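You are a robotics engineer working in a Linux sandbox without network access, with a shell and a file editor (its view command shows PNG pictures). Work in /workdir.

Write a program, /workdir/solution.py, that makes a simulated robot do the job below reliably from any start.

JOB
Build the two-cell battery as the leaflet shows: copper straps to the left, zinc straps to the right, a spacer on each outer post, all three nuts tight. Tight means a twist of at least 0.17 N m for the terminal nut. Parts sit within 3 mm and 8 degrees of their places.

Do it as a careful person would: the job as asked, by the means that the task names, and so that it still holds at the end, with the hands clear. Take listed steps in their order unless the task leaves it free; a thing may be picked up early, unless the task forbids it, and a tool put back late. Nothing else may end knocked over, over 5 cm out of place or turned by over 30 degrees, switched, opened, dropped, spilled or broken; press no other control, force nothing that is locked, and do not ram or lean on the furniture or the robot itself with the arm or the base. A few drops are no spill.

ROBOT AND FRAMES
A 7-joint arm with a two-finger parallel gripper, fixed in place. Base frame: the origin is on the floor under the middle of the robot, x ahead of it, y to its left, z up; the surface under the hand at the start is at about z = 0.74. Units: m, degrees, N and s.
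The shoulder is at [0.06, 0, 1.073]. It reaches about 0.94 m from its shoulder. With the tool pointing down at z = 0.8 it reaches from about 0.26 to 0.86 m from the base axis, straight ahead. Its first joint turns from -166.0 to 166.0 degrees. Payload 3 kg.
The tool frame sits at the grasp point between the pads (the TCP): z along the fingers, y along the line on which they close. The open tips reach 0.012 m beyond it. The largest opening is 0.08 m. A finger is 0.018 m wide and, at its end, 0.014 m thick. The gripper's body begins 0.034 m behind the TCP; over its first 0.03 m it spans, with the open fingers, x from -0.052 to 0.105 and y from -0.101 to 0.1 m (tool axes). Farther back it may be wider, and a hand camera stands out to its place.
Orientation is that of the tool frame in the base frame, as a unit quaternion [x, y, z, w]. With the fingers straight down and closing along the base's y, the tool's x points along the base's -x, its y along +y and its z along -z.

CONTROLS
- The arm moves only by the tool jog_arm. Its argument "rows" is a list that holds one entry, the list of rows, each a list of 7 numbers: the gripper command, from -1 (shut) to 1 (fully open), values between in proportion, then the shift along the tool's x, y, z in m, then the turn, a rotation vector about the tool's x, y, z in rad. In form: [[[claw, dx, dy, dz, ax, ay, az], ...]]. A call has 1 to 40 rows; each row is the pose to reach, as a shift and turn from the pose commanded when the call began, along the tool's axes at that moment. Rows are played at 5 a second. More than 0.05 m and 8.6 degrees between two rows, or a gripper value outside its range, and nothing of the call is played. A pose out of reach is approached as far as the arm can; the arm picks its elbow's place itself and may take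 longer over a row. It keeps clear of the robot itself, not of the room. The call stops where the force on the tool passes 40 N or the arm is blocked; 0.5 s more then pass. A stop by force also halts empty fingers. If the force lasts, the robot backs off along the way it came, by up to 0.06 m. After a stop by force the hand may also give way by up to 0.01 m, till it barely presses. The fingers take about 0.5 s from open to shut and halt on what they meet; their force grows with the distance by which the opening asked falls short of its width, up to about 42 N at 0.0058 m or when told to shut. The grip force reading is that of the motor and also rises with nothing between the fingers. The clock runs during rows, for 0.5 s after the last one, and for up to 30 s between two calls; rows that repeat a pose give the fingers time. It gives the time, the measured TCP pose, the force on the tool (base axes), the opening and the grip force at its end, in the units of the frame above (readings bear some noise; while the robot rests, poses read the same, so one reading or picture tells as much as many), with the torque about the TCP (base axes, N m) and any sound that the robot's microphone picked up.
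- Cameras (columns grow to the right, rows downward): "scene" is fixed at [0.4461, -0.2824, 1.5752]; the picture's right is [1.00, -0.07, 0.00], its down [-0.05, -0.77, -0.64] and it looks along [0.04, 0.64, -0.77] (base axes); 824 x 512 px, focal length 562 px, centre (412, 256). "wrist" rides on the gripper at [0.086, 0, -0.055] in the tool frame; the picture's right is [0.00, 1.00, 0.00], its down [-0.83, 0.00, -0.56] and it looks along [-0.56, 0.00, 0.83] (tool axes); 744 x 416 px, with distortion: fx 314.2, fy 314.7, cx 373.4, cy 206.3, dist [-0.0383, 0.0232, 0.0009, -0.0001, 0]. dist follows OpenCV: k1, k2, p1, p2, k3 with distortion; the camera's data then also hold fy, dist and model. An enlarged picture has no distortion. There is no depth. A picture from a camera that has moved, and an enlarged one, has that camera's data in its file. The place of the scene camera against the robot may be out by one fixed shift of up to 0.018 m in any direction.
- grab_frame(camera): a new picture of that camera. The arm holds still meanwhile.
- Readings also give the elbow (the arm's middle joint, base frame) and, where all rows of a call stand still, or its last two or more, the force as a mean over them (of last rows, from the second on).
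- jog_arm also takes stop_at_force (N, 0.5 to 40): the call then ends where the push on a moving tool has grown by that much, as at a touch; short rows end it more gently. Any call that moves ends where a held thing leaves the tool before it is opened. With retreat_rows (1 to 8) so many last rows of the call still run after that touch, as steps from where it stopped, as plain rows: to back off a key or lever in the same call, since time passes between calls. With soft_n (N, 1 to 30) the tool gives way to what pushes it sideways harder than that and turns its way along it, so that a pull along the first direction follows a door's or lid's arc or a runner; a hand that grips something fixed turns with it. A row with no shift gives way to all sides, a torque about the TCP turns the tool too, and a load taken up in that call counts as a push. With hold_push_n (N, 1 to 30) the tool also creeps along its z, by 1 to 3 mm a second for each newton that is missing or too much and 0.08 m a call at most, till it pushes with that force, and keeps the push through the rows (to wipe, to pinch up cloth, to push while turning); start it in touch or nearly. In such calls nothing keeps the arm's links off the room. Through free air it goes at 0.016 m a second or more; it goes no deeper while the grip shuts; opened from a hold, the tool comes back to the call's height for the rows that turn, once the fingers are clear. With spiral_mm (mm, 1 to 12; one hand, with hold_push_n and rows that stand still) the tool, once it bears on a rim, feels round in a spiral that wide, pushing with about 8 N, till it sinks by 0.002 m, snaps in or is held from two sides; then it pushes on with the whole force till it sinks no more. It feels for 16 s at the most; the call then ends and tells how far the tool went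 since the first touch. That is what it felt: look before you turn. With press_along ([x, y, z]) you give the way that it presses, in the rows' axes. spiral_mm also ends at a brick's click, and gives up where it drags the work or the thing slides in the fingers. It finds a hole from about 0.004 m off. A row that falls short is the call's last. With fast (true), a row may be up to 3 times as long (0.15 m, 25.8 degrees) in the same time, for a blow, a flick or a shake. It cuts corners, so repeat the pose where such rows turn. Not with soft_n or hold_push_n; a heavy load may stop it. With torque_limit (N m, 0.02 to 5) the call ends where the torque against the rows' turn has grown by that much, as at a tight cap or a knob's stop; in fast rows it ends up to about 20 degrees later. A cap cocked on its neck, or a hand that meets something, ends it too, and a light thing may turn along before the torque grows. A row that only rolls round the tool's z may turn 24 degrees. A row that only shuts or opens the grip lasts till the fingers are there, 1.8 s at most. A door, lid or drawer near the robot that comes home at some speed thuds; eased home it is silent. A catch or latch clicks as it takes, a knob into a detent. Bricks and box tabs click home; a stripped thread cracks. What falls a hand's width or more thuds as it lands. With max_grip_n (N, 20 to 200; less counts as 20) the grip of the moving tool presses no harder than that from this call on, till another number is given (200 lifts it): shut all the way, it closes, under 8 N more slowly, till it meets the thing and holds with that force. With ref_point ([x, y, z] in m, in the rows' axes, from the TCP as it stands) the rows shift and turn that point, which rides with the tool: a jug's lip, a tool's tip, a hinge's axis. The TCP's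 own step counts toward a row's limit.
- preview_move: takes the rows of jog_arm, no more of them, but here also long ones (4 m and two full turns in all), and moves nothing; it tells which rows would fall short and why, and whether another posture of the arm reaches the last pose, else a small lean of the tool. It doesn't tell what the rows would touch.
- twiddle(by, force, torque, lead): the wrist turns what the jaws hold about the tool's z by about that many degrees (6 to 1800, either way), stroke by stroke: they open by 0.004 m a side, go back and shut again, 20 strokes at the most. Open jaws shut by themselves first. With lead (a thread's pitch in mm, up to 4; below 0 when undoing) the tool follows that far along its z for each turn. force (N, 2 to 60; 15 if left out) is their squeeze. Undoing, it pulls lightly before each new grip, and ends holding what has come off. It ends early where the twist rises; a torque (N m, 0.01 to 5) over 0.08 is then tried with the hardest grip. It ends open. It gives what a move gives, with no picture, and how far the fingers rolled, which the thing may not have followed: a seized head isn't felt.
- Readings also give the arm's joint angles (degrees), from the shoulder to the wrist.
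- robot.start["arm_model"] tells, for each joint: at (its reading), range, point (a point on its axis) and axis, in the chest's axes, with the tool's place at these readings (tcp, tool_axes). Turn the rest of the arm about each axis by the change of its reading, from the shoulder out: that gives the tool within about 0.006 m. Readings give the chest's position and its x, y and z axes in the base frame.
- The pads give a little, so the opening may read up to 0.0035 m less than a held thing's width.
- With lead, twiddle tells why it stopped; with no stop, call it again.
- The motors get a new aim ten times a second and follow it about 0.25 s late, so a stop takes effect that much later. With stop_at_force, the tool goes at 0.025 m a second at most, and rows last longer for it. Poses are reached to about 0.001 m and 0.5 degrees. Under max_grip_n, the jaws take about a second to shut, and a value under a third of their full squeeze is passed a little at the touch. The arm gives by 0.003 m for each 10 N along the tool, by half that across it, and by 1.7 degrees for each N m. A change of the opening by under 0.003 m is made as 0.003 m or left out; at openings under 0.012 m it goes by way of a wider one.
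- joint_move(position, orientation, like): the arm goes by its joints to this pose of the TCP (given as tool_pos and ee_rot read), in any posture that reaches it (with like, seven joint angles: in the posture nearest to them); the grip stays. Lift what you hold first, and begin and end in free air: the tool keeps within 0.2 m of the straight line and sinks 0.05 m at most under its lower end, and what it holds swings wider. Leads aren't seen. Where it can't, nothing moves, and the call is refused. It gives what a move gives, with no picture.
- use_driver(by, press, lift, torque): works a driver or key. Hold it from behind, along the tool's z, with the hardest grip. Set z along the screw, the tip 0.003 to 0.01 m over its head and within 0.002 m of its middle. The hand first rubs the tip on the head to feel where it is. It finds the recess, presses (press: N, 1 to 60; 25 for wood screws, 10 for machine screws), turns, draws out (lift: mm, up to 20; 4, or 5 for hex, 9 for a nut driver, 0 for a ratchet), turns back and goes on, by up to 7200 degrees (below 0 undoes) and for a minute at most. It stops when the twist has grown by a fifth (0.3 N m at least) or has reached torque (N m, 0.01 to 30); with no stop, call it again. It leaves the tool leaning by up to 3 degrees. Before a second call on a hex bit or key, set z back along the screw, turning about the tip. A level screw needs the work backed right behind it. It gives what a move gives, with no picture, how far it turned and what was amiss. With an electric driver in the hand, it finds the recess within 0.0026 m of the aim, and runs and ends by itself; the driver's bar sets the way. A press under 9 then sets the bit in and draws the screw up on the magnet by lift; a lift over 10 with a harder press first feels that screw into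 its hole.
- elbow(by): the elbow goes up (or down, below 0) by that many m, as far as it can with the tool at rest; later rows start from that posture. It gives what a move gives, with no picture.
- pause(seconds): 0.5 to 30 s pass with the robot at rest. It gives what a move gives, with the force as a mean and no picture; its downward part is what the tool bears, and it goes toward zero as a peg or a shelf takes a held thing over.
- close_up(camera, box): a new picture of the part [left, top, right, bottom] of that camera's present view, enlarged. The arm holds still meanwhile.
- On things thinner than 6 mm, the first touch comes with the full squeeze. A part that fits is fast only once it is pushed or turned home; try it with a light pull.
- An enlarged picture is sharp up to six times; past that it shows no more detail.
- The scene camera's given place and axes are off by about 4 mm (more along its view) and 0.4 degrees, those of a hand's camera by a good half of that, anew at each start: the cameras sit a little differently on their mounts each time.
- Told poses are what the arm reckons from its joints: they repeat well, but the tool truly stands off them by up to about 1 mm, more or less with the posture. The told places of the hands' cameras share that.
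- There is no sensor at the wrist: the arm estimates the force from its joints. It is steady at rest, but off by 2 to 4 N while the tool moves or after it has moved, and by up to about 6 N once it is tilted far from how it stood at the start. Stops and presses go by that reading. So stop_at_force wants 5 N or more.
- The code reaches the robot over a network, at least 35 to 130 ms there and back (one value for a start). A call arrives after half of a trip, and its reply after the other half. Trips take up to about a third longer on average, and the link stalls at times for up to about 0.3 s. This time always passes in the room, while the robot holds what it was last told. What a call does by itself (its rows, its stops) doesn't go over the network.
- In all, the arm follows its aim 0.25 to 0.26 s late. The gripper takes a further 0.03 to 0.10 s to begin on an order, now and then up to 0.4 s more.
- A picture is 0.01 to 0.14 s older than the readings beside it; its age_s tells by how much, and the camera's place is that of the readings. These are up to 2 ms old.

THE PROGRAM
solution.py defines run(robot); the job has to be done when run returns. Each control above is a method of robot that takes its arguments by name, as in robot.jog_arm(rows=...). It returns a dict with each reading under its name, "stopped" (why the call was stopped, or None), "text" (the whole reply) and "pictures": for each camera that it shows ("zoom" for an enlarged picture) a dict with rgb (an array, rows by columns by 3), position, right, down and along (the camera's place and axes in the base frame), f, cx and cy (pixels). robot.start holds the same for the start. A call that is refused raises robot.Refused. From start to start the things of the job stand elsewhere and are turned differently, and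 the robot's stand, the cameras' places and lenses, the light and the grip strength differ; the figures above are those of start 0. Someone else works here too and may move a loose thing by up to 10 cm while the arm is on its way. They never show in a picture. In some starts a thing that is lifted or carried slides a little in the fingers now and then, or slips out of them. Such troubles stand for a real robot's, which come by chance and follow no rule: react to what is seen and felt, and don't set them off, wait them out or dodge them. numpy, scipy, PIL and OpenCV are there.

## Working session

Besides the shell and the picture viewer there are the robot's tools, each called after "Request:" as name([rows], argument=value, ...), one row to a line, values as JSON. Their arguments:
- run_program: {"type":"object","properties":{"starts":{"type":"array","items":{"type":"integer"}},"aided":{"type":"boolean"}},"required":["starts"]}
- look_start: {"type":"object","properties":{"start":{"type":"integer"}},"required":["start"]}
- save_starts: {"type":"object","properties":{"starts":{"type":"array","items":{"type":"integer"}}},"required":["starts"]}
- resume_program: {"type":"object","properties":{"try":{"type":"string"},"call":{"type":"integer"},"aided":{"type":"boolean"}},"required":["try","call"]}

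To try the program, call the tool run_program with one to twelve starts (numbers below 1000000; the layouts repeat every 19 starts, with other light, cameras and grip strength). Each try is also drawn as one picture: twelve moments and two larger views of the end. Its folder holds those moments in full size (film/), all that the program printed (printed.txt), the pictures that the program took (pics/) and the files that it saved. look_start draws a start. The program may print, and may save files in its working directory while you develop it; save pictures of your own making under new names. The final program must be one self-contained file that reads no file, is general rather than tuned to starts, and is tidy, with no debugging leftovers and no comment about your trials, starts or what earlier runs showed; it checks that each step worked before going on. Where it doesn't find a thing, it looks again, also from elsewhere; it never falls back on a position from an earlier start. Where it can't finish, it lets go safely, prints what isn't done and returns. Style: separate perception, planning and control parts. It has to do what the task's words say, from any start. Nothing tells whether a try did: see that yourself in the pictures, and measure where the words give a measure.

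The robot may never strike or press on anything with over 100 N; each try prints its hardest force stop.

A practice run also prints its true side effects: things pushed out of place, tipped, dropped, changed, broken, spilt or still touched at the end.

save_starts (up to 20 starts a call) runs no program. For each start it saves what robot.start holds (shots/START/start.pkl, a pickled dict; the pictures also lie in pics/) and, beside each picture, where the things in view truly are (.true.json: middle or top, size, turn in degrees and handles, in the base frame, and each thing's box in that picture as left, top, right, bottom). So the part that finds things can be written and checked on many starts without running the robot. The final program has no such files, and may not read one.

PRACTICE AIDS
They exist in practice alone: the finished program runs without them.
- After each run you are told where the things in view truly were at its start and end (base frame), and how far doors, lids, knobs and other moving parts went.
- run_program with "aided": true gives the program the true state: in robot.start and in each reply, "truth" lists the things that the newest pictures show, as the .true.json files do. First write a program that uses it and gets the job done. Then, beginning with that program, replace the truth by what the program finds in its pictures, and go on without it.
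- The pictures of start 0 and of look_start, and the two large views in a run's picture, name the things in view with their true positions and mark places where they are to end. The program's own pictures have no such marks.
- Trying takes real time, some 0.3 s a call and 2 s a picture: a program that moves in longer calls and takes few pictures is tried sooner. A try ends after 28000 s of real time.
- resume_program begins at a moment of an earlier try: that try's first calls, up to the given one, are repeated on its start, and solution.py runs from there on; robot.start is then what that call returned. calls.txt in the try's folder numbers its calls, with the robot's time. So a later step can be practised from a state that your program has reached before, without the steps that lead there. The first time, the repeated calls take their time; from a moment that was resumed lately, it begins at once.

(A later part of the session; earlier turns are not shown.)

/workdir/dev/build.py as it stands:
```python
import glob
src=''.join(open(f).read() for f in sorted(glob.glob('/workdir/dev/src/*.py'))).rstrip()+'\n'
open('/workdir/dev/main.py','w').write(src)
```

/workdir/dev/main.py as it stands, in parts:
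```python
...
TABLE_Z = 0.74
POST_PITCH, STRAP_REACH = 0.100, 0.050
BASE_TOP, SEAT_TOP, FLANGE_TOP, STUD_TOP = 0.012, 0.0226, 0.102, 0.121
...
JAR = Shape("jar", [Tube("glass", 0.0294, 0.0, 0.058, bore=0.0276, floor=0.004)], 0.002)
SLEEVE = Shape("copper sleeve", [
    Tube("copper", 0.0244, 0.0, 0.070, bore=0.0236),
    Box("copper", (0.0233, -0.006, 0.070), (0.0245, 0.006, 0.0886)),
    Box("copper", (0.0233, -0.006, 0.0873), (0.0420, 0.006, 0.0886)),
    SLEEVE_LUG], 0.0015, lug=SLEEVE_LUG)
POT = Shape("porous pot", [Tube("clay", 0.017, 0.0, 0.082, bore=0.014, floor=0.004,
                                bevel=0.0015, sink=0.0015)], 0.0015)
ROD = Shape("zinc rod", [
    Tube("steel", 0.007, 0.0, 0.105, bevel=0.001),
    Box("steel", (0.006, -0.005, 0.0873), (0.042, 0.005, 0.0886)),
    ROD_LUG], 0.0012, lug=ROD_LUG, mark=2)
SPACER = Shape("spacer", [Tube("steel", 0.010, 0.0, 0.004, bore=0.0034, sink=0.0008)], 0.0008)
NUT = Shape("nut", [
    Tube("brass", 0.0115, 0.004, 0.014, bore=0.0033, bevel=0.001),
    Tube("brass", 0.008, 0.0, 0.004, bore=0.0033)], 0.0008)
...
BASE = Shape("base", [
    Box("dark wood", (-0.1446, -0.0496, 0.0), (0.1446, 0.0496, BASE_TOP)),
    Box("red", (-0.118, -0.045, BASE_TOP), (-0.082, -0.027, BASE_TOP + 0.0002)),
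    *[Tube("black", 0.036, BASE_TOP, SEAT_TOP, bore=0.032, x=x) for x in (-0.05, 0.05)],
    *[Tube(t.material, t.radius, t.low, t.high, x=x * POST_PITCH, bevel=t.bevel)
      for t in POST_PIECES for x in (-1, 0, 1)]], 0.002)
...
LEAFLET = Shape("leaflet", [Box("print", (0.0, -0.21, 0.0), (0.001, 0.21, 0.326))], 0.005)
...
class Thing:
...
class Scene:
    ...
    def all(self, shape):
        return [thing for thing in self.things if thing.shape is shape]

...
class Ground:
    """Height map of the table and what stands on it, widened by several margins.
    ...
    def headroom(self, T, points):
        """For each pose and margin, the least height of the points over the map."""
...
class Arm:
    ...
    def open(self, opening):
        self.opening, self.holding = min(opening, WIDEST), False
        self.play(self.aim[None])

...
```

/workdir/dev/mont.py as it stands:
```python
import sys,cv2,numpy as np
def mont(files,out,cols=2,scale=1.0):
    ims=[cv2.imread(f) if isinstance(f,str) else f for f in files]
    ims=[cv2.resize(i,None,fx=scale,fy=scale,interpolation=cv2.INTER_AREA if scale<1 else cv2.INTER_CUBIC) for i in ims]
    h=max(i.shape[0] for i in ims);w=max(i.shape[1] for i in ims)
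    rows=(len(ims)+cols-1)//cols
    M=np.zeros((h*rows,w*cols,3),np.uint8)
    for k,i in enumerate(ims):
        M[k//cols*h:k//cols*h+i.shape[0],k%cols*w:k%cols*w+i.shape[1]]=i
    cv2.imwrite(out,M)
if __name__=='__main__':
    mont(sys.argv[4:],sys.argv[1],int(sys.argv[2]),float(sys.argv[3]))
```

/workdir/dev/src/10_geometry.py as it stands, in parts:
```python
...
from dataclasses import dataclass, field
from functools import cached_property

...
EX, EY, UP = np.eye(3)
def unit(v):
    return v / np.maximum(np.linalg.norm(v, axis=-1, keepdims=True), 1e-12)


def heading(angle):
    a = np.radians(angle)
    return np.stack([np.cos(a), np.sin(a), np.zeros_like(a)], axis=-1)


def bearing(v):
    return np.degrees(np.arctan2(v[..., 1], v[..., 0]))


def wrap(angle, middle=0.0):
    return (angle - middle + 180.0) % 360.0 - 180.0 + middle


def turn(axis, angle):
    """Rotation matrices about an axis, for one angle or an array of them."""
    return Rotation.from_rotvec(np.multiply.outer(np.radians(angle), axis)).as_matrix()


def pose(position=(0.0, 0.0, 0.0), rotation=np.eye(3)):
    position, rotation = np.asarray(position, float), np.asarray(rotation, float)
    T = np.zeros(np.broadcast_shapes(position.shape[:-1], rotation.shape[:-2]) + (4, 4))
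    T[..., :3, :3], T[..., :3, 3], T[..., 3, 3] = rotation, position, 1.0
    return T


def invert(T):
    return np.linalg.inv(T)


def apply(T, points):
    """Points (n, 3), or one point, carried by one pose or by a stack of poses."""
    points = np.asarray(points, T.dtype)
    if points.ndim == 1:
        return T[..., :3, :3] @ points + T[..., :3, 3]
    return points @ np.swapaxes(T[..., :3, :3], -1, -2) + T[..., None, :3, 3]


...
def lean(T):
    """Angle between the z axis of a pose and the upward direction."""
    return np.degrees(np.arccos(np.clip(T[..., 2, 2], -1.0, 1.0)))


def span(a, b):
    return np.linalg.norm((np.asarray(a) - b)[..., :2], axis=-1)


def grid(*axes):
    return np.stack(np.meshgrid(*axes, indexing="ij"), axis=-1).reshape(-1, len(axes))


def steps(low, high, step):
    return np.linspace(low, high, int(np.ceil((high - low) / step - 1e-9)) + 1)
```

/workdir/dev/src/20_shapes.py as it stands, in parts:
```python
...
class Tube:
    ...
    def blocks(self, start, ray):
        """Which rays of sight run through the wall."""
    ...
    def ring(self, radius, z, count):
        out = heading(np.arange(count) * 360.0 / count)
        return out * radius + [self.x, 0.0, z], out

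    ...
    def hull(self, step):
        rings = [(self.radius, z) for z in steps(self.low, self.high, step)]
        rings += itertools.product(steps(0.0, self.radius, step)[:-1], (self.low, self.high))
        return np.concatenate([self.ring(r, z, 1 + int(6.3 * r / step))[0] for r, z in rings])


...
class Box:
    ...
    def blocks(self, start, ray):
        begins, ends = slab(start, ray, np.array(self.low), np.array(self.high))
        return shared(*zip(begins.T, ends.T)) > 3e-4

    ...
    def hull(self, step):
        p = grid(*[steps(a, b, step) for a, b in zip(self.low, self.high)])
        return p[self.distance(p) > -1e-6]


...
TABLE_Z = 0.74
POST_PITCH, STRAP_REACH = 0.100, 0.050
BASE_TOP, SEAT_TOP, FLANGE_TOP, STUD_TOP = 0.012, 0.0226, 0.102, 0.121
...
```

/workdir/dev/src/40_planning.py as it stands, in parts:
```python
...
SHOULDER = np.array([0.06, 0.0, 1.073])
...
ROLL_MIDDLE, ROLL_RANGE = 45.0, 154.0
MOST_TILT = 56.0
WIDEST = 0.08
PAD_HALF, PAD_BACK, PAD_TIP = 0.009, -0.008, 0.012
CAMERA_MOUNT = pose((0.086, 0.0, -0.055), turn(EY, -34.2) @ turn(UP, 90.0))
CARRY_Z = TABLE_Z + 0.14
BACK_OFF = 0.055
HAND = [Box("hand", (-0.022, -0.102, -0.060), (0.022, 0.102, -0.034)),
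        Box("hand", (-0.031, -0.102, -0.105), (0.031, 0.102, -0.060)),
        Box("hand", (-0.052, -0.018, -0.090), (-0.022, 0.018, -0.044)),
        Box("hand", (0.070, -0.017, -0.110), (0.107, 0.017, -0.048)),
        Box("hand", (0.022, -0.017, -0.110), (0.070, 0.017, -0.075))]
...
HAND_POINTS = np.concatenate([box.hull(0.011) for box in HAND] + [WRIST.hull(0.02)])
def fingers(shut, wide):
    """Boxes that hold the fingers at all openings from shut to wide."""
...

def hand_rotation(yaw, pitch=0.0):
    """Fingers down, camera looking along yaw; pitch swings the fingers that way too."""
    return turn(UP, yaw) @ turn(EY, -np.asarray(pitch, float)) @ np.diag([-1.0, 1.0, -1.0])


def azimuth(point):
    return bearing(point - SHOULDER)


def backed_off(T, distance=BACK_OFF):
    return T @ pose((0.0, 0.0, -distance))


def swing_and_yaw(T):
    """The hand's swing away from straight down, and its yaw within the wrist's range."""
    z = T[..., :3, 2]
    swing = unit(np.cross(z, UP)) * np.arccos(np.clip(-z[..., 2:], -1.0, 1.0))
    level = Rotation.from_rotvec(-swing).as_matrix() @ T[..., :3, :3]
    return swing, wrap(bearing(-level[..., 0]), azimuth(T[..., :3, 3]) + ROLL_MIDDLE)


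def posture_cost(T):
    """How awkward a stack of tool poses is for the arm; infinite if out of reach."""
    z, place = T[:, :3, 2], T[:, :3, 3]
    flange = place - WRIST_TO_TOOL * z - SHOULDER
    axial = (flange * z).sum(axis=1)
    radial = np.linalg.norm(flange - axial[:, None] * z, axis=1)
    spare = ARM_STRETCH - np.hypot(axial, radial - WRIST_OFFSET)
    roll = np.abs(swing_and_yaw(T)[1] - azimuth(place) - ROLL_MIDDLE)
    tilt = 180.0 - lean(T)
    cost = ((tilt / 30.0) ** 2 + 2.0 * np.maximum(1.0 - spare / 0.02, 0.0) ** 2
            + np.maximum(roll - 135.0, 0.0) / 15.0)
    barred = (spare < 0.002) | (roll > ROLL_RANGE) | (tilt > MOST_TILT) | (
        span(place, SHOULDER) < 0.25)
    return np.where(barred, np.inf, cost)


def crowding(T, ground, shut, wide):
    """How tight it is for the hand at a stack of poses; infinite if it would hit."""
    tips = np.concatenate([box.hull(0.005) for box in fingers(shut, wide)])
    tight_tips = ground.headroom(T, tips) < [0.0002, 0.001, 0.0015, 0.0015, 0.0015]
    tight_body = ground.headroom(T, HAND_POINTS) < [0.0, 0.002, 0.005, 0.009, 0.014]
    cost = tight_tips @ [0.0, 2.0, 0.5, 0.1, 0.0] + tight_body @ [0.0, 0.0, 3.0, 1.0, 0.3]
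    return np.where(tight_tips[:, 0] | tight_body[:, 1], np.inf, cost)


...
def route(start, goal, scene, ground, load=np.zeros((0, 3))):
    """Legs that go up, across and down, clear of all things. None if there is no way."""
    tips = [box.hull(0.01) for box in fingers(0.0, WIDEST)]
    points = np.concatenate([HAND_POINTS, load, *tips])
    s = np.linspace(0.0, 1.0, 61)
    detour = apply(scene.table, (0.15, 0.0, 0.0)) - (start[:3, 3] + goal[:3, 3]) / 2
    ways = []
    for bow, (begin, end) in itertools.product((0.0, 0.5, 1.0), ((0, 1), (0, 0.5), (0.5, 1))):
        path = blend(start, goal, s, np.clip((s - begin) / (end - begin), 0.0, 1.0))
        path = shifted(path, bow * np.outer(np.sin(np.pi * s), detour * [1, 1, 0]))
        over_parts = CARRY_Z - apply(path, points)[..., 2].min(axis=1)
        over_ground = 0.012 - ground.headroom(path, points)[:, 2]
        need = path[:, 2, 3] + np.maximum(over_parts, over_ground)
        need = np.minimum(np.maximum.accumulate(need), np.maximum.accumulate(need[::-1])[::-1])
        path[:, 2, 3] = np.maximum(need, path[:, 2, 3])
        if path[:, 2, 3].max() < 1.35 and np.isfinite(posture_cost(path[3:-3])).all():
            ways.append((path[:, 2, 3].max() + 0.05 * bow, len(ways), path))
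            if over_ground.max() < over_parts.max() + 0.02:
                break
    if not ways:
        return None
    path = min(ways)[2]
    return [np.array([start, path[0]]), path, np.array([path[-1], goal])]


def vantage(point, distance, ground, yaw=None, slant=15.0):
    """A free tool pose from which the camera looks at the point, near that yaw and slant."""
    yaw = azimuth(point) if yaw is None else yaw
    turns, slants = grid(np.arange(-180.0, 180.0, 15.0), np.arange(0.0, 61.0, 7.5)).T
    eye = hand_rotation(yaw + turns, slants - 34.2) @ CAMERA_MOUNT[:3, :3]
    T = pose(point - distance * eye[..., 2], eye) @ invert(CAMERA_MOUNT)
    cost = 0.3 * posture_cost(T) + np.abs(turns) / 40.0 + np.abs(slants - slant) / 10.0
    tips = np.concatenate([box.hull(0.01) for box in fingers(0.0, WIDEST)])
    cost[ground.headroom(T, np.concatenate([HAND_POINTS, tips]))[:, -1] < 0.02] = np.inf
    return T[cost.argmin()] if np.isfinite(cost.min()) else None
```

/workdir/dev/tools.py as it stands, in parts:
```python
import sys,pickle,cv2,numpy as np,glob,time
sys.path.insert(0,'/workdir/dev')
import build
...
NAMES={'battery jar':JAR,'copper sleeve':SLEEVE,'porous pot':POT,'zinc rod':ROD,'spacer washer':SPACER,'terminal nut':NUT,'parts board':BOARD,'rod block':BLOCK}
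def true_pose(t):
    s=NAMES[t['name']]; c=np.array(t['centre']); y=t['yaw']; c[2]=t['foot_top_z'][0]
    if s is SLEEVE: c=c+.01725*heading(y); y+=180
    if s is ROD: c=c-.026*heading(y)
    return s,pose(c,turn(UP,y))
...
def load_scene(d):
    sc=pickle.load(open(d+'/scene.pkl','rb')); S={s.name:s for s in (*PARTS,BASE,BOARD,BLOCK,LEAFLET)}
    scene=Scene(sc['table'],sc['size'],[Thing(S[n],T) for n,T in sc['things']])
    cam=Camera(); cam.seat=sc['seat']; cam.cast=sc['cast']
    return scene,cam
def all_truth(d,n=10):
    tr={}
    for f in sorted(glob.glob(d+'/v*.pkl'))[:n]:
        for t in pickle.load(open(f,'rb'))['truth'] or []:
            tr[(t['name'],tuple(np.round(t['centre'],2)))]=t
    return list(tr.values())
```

```bash
cd /workdir; cat > dev/src/45_grasps.py <<'E'
# ======================================================================================
# Planning: where the parts belong, and how to hold them
# ======================================================================================

@dataclass
class Seat:
    """A part's place in the base's frame. Post is the x of the stud that it goes over."""
    name: str
    shape: Shape
    pose: np.ndarray
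    post: float = None


def leaflet_steps():
    """The seats, in the order in which the leaflet fills them."""
    cells = (("left", -POST_PITCH / 2), ("right", POST_PITCH / 2))
    posts = (("left", -POST_PITCH), ("middle", 0.0), ("right", POST_PITCH))
    floor, layer = BASE_TOP + JAR.body.floor, SPACER.body.high

    def in_cells(shape, z, strap=0):
        return [Seat(f"{side} {shape.name}", shape, pose((x, 0.0, z), turn(UP, 90.0 - 90.0 * strap)),
                     x + strap * STRAP_REACH if strap else None) for side, x in cells]

    def on_posts(shape, layers):
        return [Seat(f"{side} {shape.name}", shape, pose((x, 0.0, FLANGE_TOP + count * layer)), x)
                for (side, x), count in zip(posts, layers) if count is not None]

    return [*in_cells(JAR, BASE_TOP), *in_cells(SLEEVE, floor, strap=-1), *in_cells(POT, floor),
            *on_posts(SPACER, (1, None, 0)), *in_cells(ROD, floor + POT.body.floor, strap=1),
            *on_posts(NUT, (2, 2, 2))]


FINGER_GAP = 0.005
TURNS = pose(rotation=turn(UP, np.arange(0.0, 360.0, 15.0)))
DETOUR_COST = 6.0


@dataclass
class Transfer:
    """Takes a part to a target pose. Grip is the tool's pose in the part's frame."""
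    part: Thing
    grip: np.ndarray = None
    target: np.ndarray = None
    cost: float = np.inf


def openings(shape):
    """The jaws' opening on the part, and just clear of it."""
    return 2 * shape.body.radius, min(2 * (shape.body.radius + FINGER_GAP), WIDEST)


@cache
def grips(shape):
    """Tool poses that hold a part across its body, and their costs, the best first."""
    body, tilts = shape.body, np.r_[10, 20, 30, 38, 45, 52, 60, 90, 128, 135, 142, 160]
    pitch, depth, offset = grid(np.r_[0, tilts, -tilts, 180],
                                np.array([3.5, 5.5, 8, 10.5, 13, 18, 26, 36, 48]) / 1000,
                                np.array([0, 3, -3, 6, -6, 8.5, -8.5]) / 1000).T
    sin, cos = np.abs(heading(90.0 - pitch)[:, :2].T)
    inset = depth - PAD_HALF * sin - (PAD_TIP - PAD_BACK) / 2 * cos
    z = np.where(np.abs(pitch) <= 90, body.high - inset, body.low + inset)
    tools = backed_off(pose(np.column_stack([offset, 0 * z, z]), hand_rotation(0.0, pitch)),
                       (PAD_TIP + PAD_BACK) / 2)
    line = apply(invert(tools), grid([-0.0012, 0.0012], [0.0], steps(body.low, body.high, 0.0005)))
    on_pad = (np.abs(line[..., 0]) < PAD_HALF) & (line[..., 2] > PAD_BACK) & (line[..., 2] < PAD_TIP)
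    height = body.high - body.low
    held = on_pad.reshape(len(tools), 2, -1).mean(axis=2).min(axis=1) * height / min(height, 0.017)
    cost = 4.0 * np.maximum(1.0 - held, 0.0) ** 2 + 50.0 * np.abs(offset) + 10.0 * depth
    return [(tools[k], cost[k]) for k in np.argsort(cost) if held[k] > 0.4]


def fouls_hand(shape, tools):
    """Which of a stack of grips have some of the part in the way of the hand."""
    shut, wide = openings(shape)
    points = apply(invert(tools), shape.hull)
    in_way = np.zeros(points.shape[:2], bool)
    for box in HAND + fingers(shut + 0.0025, wide):
        beside = (points[..., :2] < np.subtract(box.low[:2], 0.001)) | (
            points[..., :2] > np.add(box.high[:2], 0.001))
        in_way |= ~beside.any(axis=2) & (points[..., 2] < box.high[2] + 0.0005)
    return in_way.any(axis=1)


def blindness(shape, tools):
    """The cost of a stack of grips from which the camera sees little of the part's lug."""
    marks = np.concatenate([shape.lug.ring(radius, z, 6)[0] for radius, z in (
        (shape.lug.radius, shape.lug.high), (0.003, shape.lug.low - 0.012))])
    in_hand, eye = apply(invert(tools), marks), CAMERA_MOUNT[:3, 3]
    seen = apply(invert(CAMERA_MOUNT), in_hand)
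    hidden = (np.abs(seen[..., :2]) > seen[..., 2:] * FIELD_OF_VIEW).any(axis=2)
    points = in_hand.reshape(-1, 3)
    for box in fingers(*[openings(shape)[0]] * 2):
        hidden |= box.blocks(points, unit(eye - points)).reshape(hidden.shape)
    askew = wrap(bearing(apply(tools, eye)))
    return np.where(hidden.mean(axis=1) > 0.5, np.inf, 5.0 * hidden.mean(axis=1) + (askew / 90) ** 2)


def hand_cost(tools, shape, ground, cost):
    """Adds how tight it is to come to a stack of tool poses and to leave them."""
    cost = cost.copy()
    for distance, weight in ((0.0, 1.0), (0.02, 0.2), (BACK_OFF, 0.2)):
        open_ = np.isfinite(cost)
        if open_.any():
            back = backed_off(tools[open_], distance)
            cost[open_] += weight * crowding(back, ground, *openings(shape))
    return cost


def levelled(T):
    """The turn about a part's axis after which its y axis is level."""
    return pose(rotation=turn(UP, bearing(T[2, :3]) if lean(T) > 5 else 0.0))


def plan_transfer(part, targets, ground, keep_yaw=False):
    """The best way to take a part to one of the targets.

    The part may end turned about its axis unless keep_yaw is set; then there is one target.
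    """
    shape, best = part.shape, Transfer(part)
    turns = levelled(part.pose) @ TURNS
    ends = targets @ turns if keep_yaw else targets
    for grip, flaw in grips(shape):
        if flaw >= best.cost:
            break
        at_part, at_end = part.pose @ turns @ grip, ends @ grip
        take, put = posture_cost(at_part), posture_cost(at_end, steady=True)

        def totals():
            return flaw + take + (put if keep_yaw else put.min())

        if totals().min() >= best.cost:
            continue
        take[fouls_hand(shape, grip[None] if shape.round else turns @ grip) | np.isinf(take)] = np.inf
        if keep_yaw:
            take += blindness(shape, turns @ grip)
        take[totals() >= best.cost] = np.inf
        take = hand_cost(at_part, shape, ground, take)
        put[flaw + put + (take if keep_yaw else take.min()) >= best.cost] = np.inf
        put = hand_cost(at_end, shape, ground, put)
        k = totals().argmin()
        if totals()[k] < best.cost:
            end = ends[k if keep_yaw else put.argmin()]
            best = Transfer(part, turns[k] @ grip, end @ invert(turns[k]), totals()[k])
    return best


def plan_seating(part, seat_pose, ground):
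    if part.shape.round:
        return plan_transfer(part, seat_pose @ TURNS, ground)
    return plan_transfer(part, seat_pose, ground, keep_yaw=True)


def free_spot(scene, ground):
    """The most open place on the table that is within easy reach."""
    depth, width = scene.table_size
    spots = apply(scene.table, grid(np.arange(0.05, depth, 0.02),
                                    np.arange(0.05 - width / 2, width / 2 - 0.05, 0.02), [TABLE_Z]))
    radii = np.arange(0.0, 0.15, 0.01)
    around = (heading(np.arange(0.0, 360.0, 10.0))[:, None] * radii[:, None])
    heights = ground.height(spots[:, None, None] + around, level=2) - TABLE_Z
    room = np.where(heights > 0.002, radii + 0.5 * np.maximum(0.06 - heights, 0.0), 0.15)
    room = np.where((heights[..., :6] > 0.002).any(axis=(1, 2)), -1.0, room.min(axis=(1, 2)))
    return spots[np.argmax(room - np.maximum(np.abs(span(spots, SHOULDER) - 0.5) - 0.1, 0.0))]


def resting_on(spot, shape, tilt):
    """Poses of a part that is set down on a spot with some tilt, turned any way."""
    R = turn(EY, tilt)
    return pose(spot - UP * (shape.hull @ R[2]).min()) @ TURNS @ pose(rotation=R)


def plan_regrasp(part, scene, ground):
    """The best way to set a part down in the open: upright, or else on its side."""
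    spot = free_spot(scene, ground)
    tilts = [(0.0,), (12.0, -12.0)] + ([(90.0, -90.0)] if part.shape.round else [])
    for choice in tilts:
        targets = np.concatenate([resting_on(spot, part.shape, tilt) for tilt in choice])
        transfer = plan_transfer(part, targets, ground)
        if np.isfinite(transfer.cost):
            break
    transfer.cost += DETOUR_COST
    return transfer


E
python - <<'E'
p='/workdir/dev/src/40_planning.py'; s=open(p).read()
s=s.replace('''CARRY_Z =''','''FIELD_OF_VIEW = np.array([1.1, 0.62])
CARRY_Z =''')
s=s.replace('''def posture_cost(T):
    """How awkward a stack of tool poses is for the arm; infinite if out of reach."""''','''def posture_cost(T, steady=False):
    """How awkward a stack of tool poses is for the arm; infinite if out of reach.

    Where the hand has to be steady, its tilt counts double.
    """''')
s=s.replace('''    cost = ((tilt / 30.0) ** 2 + 2.0''','''    cost = ((1 + steady) * (tilt / 35.0) ** 2 + 2.0''')
s=s.replace('''    barred = (spare < 0.002) | (roll > ROLL_RANGE) | (tilt > MOST_TILT) | (
        span(place, SHOULDER) < 0.25)''','''    cramped = (span(place, SHOULDER) < 0.25) | ((span(flange, 0.0) < 0.33) & (tilt > 35.0))
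    barred = cramped | (spare < 0.002) | (roll > ROLL_RANGE) | (tilt > MOST_TILT)''')
open(p,'w').write(s)
p='/workdir/dev/src/10_geometry.py'; s=open(p).read()
s=s.replace("import cached_property","import cache, cached_property")
open(p,'w').write(s)
E
cat > /tmp/a7.py <<'E'
import sys; sys.path.insert(0,'/workdir/dev')
from tools import *
def describe(t):
    if t.grip is None: return 'NONE'
    a,b=t.part.pose@t.grip,t.target@t.grip
    return 'cost %.1f grip z %.4f off %.4f tilt %.0f/%.0f roll %.0f/%.0f r %.2f cam %.0f'%(t.cost,t.part.shape.body.high-t.grip[2,3],span(t.grip[:3,3],0),180-lean(a),180-lean(b),*[swing_and_yaw(x)[1]-azimuth(x[:3,3]) for x in (a,b)],span(a[:3,3],SHOULDER),wrap(bearing(apply(t.grip,CAMERA_MOUNT[:3,3]))))
if __name__=='__main__':
  for s in map(int,sys.argv[1:]):
    d=f'/workdir/runs/010_start{s}'
    scene,cam=load_scene(d); base=scene.all(BASE)[0]
    scene.things=[t for t in scene.things if t.shape in (BASE,LEAFLET)]+[Thing(*true_pose(t)) for t in all_truth(d) if t['name'] in NAMES]
    done=[]; print('==',s,free_spot(scene,Ground(scene)))
    for seat in leaflet_steps():
        t0=time.time()
        plans=[plan_seating(p,base.pose@seat.pose,Ground(scene,[p])) for p in scene.all(seat.shape) if p not in done]
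        t=min(plans,key=lambda t:t.cost); print('%-20s'%seat.name,describe(t),'%.1fs'%(time.time()-t0))
        if t.cost>DETOUR_COST: print('      stage',describe(plan_regrasp(t.part,scene,Ground(scene,[t.part]))))
        t.part.pose=base.pose@seat.pose; done.append(t.part)
E
python /tmp/a7.py 19 23 27
```

```text
== 19 [0.2009 0.3863 0.74  ]
left jar             cost 2.9 grip z -0.0040 off 0.0000 tilt 0/0 roll 165/54 r 0.48 cam -75 12.9s
right jar            cost 2.9 grip z -0.0040 off 0.0000 tilt 0/0 roll 69/63 r 0.58 cam 0 3.7s
left copper sleeve   cost 1.5 grip z -0.0004 off 0.0003 tilt 10/10 roll -10/-66 r 0.71 cam 15 6.5s
right copper sleeve  cost 2.2 grip z -0.0015 off 0.0000 tilt 0/0 roll 141/-102 r 0.58 cam -30 3.1s
left porous pot      cost 1.2 grip z -0.0040 off 0.0000 tilt 0/0 roll 46/99 r 0.72 cam 30 7.3s
right porous pot     cost 1.2 grip z -0.0040 off 0.0000 tilt 0/0 roll 110/108 r 0.50 cam -180 4.1s
left spacer          cost 4.9 grip z -0.0099 off 0.0033 tilt 10/10 roll 151/79 r 0.50 cam 30 8.4s
right spacer         cost 5.6 grip z -0.0085 off 0.0000 tilt 0/0 roll -20/143 r 0.48 cam -135 4.1s
left zinc rod        cost 0.2 grip z 0.0060 off 0.0000 tilt 0/0 roll 110/99 r 0.69 cam 0 0.2s
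right zinc rod       cost 0.2 grip z 0.0060 off 0.0000 tilt 0/0 roll 108/108 r 0.74 cam 0 0.1s
left nut             cost 0.7 grip z -0.0015 off 0.0000 tilt 0/0 roll -40/124 r 0.41 cam -180 3.5s
middle nut           cost 1.0 grip z -0.0029 off 0.0003 tilt 10/10 roll 14/149 r 0.50 cam -180 2.3s
right nut            cost 1.4 grip z -0.0054 off 0.0033 tilt 10/10 roll 1/128 r 0.49 cam 60 1.2s
== 23 [0.3165 0.4107 0.74  ]
left jar             cost 2.9 grip z -0.0040 off 0.0000 tilt 0/0 roll -37/44 r 0.77 cam -45 10.1s
right jar            cost 2.9 grip z -0.0040 off 0.0000 tilt 0/0 roll 134/52 r 0.58 cam -180 5.8s
left copper sleeve   cost 1.1 grip z -0.0004 off 0.0003 tilt 10/10 roll 4/-76 r 0.80 cam 15 3.0s
right copper sleeve  cost 1.3 grip z -0.0015 off 0.0030 tilt 0/0 roll 53/-53 r 0.76 cam 30 1.9s
left porous pot      cost 1.2 grip z -0.0040 off 0.0000 tilt 0/0 roll 161/89 r 0.53 cam -180 7.2s
right porous pot     cost 2.8 grip z -0.0054 off 0.0003 tilt 10/10 roll 178/97 r 0.83 cam 150 2.6s
left spacer          cost 4.3 grip z -0.0099 off 0.0033 tilt 10/10 roll 109/54 r 0.57 cam 0 7.1s
right spacer         cost 5.6 grip z -0.0085 off 0.0000 tilt 0/0 roll -15/131 r 0.56 cam -120 3.0s
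left zinc rod        cost 0.2 grip z 0.0060 off 0.0000 tilt 0/0 roll 100/89 r 0.70 cam 0 0.1s
right zinc rod       cost 0.2 grip z 0.0060 off 0.0000 tilt 0/0 roll 99/97 r 0.75 cam 0 0.0s
left nut             cost 0.2 grip z -0.0015 off 0.0000 tilt 0/0 roll -82/-80 r 0.60 cam -90 0.3s
middle nut           cost 0.2 grip z -0.0015 off 0.0000 tilt 0/0 roll -11/-72 r 0.50 cam -90 0.2s
right nut            cost 0.2 grip z -0.0015 off 0.0000 tilt 0/0 roll -57/-63 r 0.59 cam -180 0.1s
== 27 [0.2416 0.3506 0.74  ]
left jar             cost 2.9 grip z -0.0040 off 0.0000 tilt 0/0 roll -79/49 r 0.46 cam -90 10.7s
right jar            cost 2.9 grip z -0.0040 off 0.0000 tilt 0/0 roll 42/58 r 0.50 cam -165 4.2s
left copper sleeve   cost 1.0 grip z -0.0015 off 0.0000 tilt 0/0 roll -81/-86 r 0.53 cam 0 3.9s
right copper sleeve  cost 1.3 grip z -0.0015 off 0.0000 tilt 0/0 roll -93/-47 r 0.67 cam 30 2.2s
left porous pot      cost 1.2 grip z -0.0040 off 0.0000 tilt 0/0 roll 12/94 r 0.67 cam -75 7.8s
right porous pot     cost 1.2 grip z -0.0040 off 0.0000 tilt 0/0 roll 14/103 r 0.60 cam 30 3.5s
left spacer          cost 4.9 grip z -0.0099 off 0.0033 tilt 10/10 roll -1/59 r 0.51 cam -105 5.0s
right spacer         cost 5.6 grip z -0.0085 off 0.0000 tilt 0/0 roll 20/138 r 0.53 cam -90 2.6s
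left zinc rod        cost 0.2 grip z 0.0060 off 0.0000 tilt 0/0 roll 77/94 r 0.69 cam 0 0.1s
right zinc rod       cost 0.2 grip z 0.0060 off 0.0000 tilt 0/0 roll 78/103 r 0.74 cam 0 0.0s
left nut             cost 0.4 grip z -0.0015 off 0.0030 tilt 0/0 roll 151/89 r 0.40 cam -180 1.3s
middle nut           cost 0.4 grip z -0.0015 off 0.0030 tilt 0/0 roll 100/83 r 0.41 cam -180 0.9s
right nut            cost 0.7 grip z -0.0015 off 0.0000 tilt 0/0 roll -78/138 r 0.40 cam -165 1.2s
```

```bash
cd /workdir; python - <<'E'
p='/workdir/dev/src/40_planning.py'; s=open(p).read()
s=s.replace('''def hand_rotation(''','''@cache
def finger_points(shut, wide, step):
    return np.concatenate([box.hull(step) for box in fingers(shut, wide)])


def hand_rotation(''')
s=s.replace('''    tips = np.concatenate([box.hull(0.005) for box in fingers(shut, wide)])
    tight_tips = ground.headroom(T, tips) < [0.0002, 0.001, 0.0015, 0.0015, 0.0015]
''','''    tips = finger_points(shut, wide, 0.005)
    tight_tips = ground.headroom(T, tips) < [0.0002, 0.001, 0.0015, 0.0015, 0.0015]
''')
s=s.replace("tight_tips @ [0.0, 2.0, 0.5, 0.1, 0.0] + tight_body @ [0.0, 0.0, 3.0, 1.0, 0.3]","tight_tips @ [0.0, 1.0, 0.3, 0.1, 0.0] + tight_body @ [0.0, 0.0, 1.0, 0.4, 0.15]")
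s=s.replace('''    tips = [box.hull(0.01) for box in fingers(0.0, WIDEST)]
    points = np.concatenate([HAND_POINTS, load, *tips])
''','''    points = np.concatenate([HAND_POINTS, finger_points(0.0, WIDEST, 0.01), load])
''')
s=s.replace('''    tips = np.concatenate([box.hull(0.01) for box in fingers(0.0, WIDEST)])
    cost[ground.headroom(T, np.concatenate([HAND_POINTS, tips]))[:, -1] < 0.02] = np.inf
''','''    points = np.concatenate([HAND_POINTS, finger_points(0.0, WIDEST, 0.01)])
    cost[ground.headroom(T, points)[:, -1] < 0.02] = np.inf
''')
open(p,'w').write(s)
p='/workdir/dev/src/45_grasps.py'; s=open(p).read()
s=s.replace('''    """A part's place in the base's frame. Post is the x of the stud that it goes over."""
    name: str
    shape: Shape
    pose: np.ndarray
    post: float = None
''','''    """A part's place in the base's frame.

    Post is the x of the stud that it goes over, early how far above its place it is let go.
    """
    name: str
    shape: Shape
    pose: np.ndarray
    post: float = None
    early: float = 0.0
''')
s=s.replace('''    def on_posts(shape, layers):
        return [Seat(f"{side} {shape.name}", shape, pose((x, 0.0, FLANGE_TOP + count * layer)), x)
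                for (side, x), count in zip(posts, layers) if count is not None]
''','''    def on_posts(shape, layers, early):
        return [Seat(f"{side} {shape.name}", shape, pose((x, 0.0, FLANGE_TOP + count * layer)), x,
                     early) for (side, x), count in zip(posts, layers) if count is not None]
''')
s=s.replace('''*on_posts(SPACER, (1, None, 0)), *in_cells(ROD, floor + POT.body.floor, strap=1),
            *on_posts(NUT, (2, 2, 2))]''','''*on_posts(SPACER, (1, None, 0), 0.004), *in_cells(ROD, floor + POT.body.floor, strap=1),
            *on_posts(NUT, (2, 2, 2), THREAD)]''')
s=s.replace('''    on_pad = (np.abs(line[..., 0]) < PAD_HALF) & (line[..., 2] > PAD_BACK) & (line[..., 2] < PAD_TIP)
''','''    on_pad = (np.abs(line[..., 0]) < PAD_HALF) & (line[..., 2] > PAD_BACK) & (
        line[..., 2] < PAD_TIP - 0.001)
''')
s=s.replace('''    cost = 4.0 * np.maximum(1.0 - held, 0.0) ** 2 + 50.0 * np.abs(offset) + 10.0 * depth
''','''    cost = (6.0 * np.maximum(1.0 - held, 0.0) ** 2 + 80.0 * np.abs(offset) + 10.0 * depth
            + 0.4 * (pitch % 180 != 0))
''').replace("held[k] > 0.4]","held[k] > 0.35]")
open(p,'w').write(s)
p='/workdir/dev/src/20_shapes.py'; s=open(p).read()
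s=s.replace("POST_PITCH, STRAP_REACH = 0.100, 0.050","POST_PITCH, STRAP_REACH, THREAD = 0.100, 0.050, 0.006")
open(p,'w').write(s)
E
sed -i 's/plan_seating(p,base.pose@seat.pose,/plan_seating(p,shifted(base.pose@seat.pose,seat.early*UP),/' /tmp/a7.py
python -m cProfile -s tottime /tmp/a7.py 19 | head -40 | cut -c1-150
```

```text
== 19 [0.2009 0.3863 0.74  ]
left jar             cost 1.8 grip z 0.0060 off 0.0000 tilt 0/0 roll 165/69 r 0.48 cam -75 2.3s
right jar            cost 1.8 grip z 0.0060 off 0.0000 tilt 0/0 roll 69/78 r 0.58 cam 0 1.4s
left copper sleeve   cost 1.8 grip z 0.0010 off 0.0000 tilt 0/0 roll 20/-36 r 0.71 cam 45 4.6s
right copper sleeve  cost 2.3 grip z 0.0010 off 0.0000 tilt 0/0 roll 141/-102 r 0.58 cam -30 1.2s
left porous pot      cost 1.7 grip z -0.0015 off 0.0000 tilt 0/0 roll 46/-66 r 0.72 cam 30 4.7s
right porous pot     cost 1.7 grip z -0.0015 off 0.0000 tilt 0/0 roll 110/-57 r 0.50 cam -180 3.7s
left spacer          cost 1.9 grip z -0.0065 off 0.0000 tilt 0/0 roll 25/124 r 0.48 cam -90 1.4s
right spacer         cost 1.9 grip z -0.0065 off 0.0000 tilt 0/0 roll 30/143 r 0.50 cam -90 1.2s
left zinc rod        cost 0.2 grip z 0.0060 off 0.0000 tilt 0/0 roll 110/99 r 0.69 cam 0 0.2s
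right zinc rod       cost 0.2 grip z 0.0060 off 0.0000 tilt 0/0 roll 108/108 r 0.74 cam 0 0.1s
left nut             cost 0.6 grip z -0.0015 off 0.0000 tilt 0/0 roll -40/124 r 0.41 cam -180 1.3s
middle nut           cost 0.7 grip z -0.0015 off 0.0000 tilt 0/0 roll 14/134 r 0.50 cam -180 1.0s
right nut            cost 1.6 grip z -0.0015 off 0.0060 tilt 0/0 roll 1/143 r 0.49 cam 60 0.7s
         3900428 function calls (3884160 primitive calls) in 25.031 seconds

   Ordered by: internal time

   ncalls  tottime  percall  cumtime  percall filename:lineno(function)
   156243    5.556    0.000    5.556    0.000 {method 'reduce' of 'numpy.ufunc' objects}
     9690    4.628    0.000   12.560    0.001 main.py:415(headroom)
     1819    2.121    0.001    3.741    0.002 main.py:1103(fouls_hand)
    13298    1.832    0.000    1.984    0.000 main.py:57(apply)
    10044    1.479    0.000    2.371    0.000 main.py:406(cells)
    16720    0.943    0.000    4.549    0.000 main.py:954(posture_cost)
    16746    0.745    0.000    2.670    0.000 main.py:946(swing_and_yaw)
      110    0.568    0.005    0.568    0.005 {dilate}
    53601    0.423    0.000    0.549    0.000 _methods.py:98(_clip)
    69819    0.408    0.000    0.703    0.000 _linalg.py:2623(norm)
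    16746    0.368    0.000    1.272    0.000 numeric.py:1556(cross)
   100476    0.323    0.000    0.485    0.000 numeric.py:1420(normalize_axis_tuple)
    76374    0.322    0.000    0.322    0.000 {method 'astype' of 'numpy.ndarray' objects}
     4845    0.313    0.000   12.884    0.003 main.py:973(crowding)
       21    0.298    0.014   22.891    1.090 main.py:1145(plan_transfer)
      353    0.221    0.001    0.221    0.001 {method 'at' of 'numpy.ufunc' objects}
    50238    0.217    0.000    0.809    0.000 numeric.py:1482(moveaxis)
     3638    0.186    0.000   13.373    0.004 main.py:1129(hand_cost)
     2822    0.156    0.000    0.255    0.000 _linalg.py:557(inv)
     1719    0.140    0.000    0.143    0.000 shape_base.py:380(stack)
    50723    0.137    0.000    0.137    0.000 main.py:33(bearing)
```

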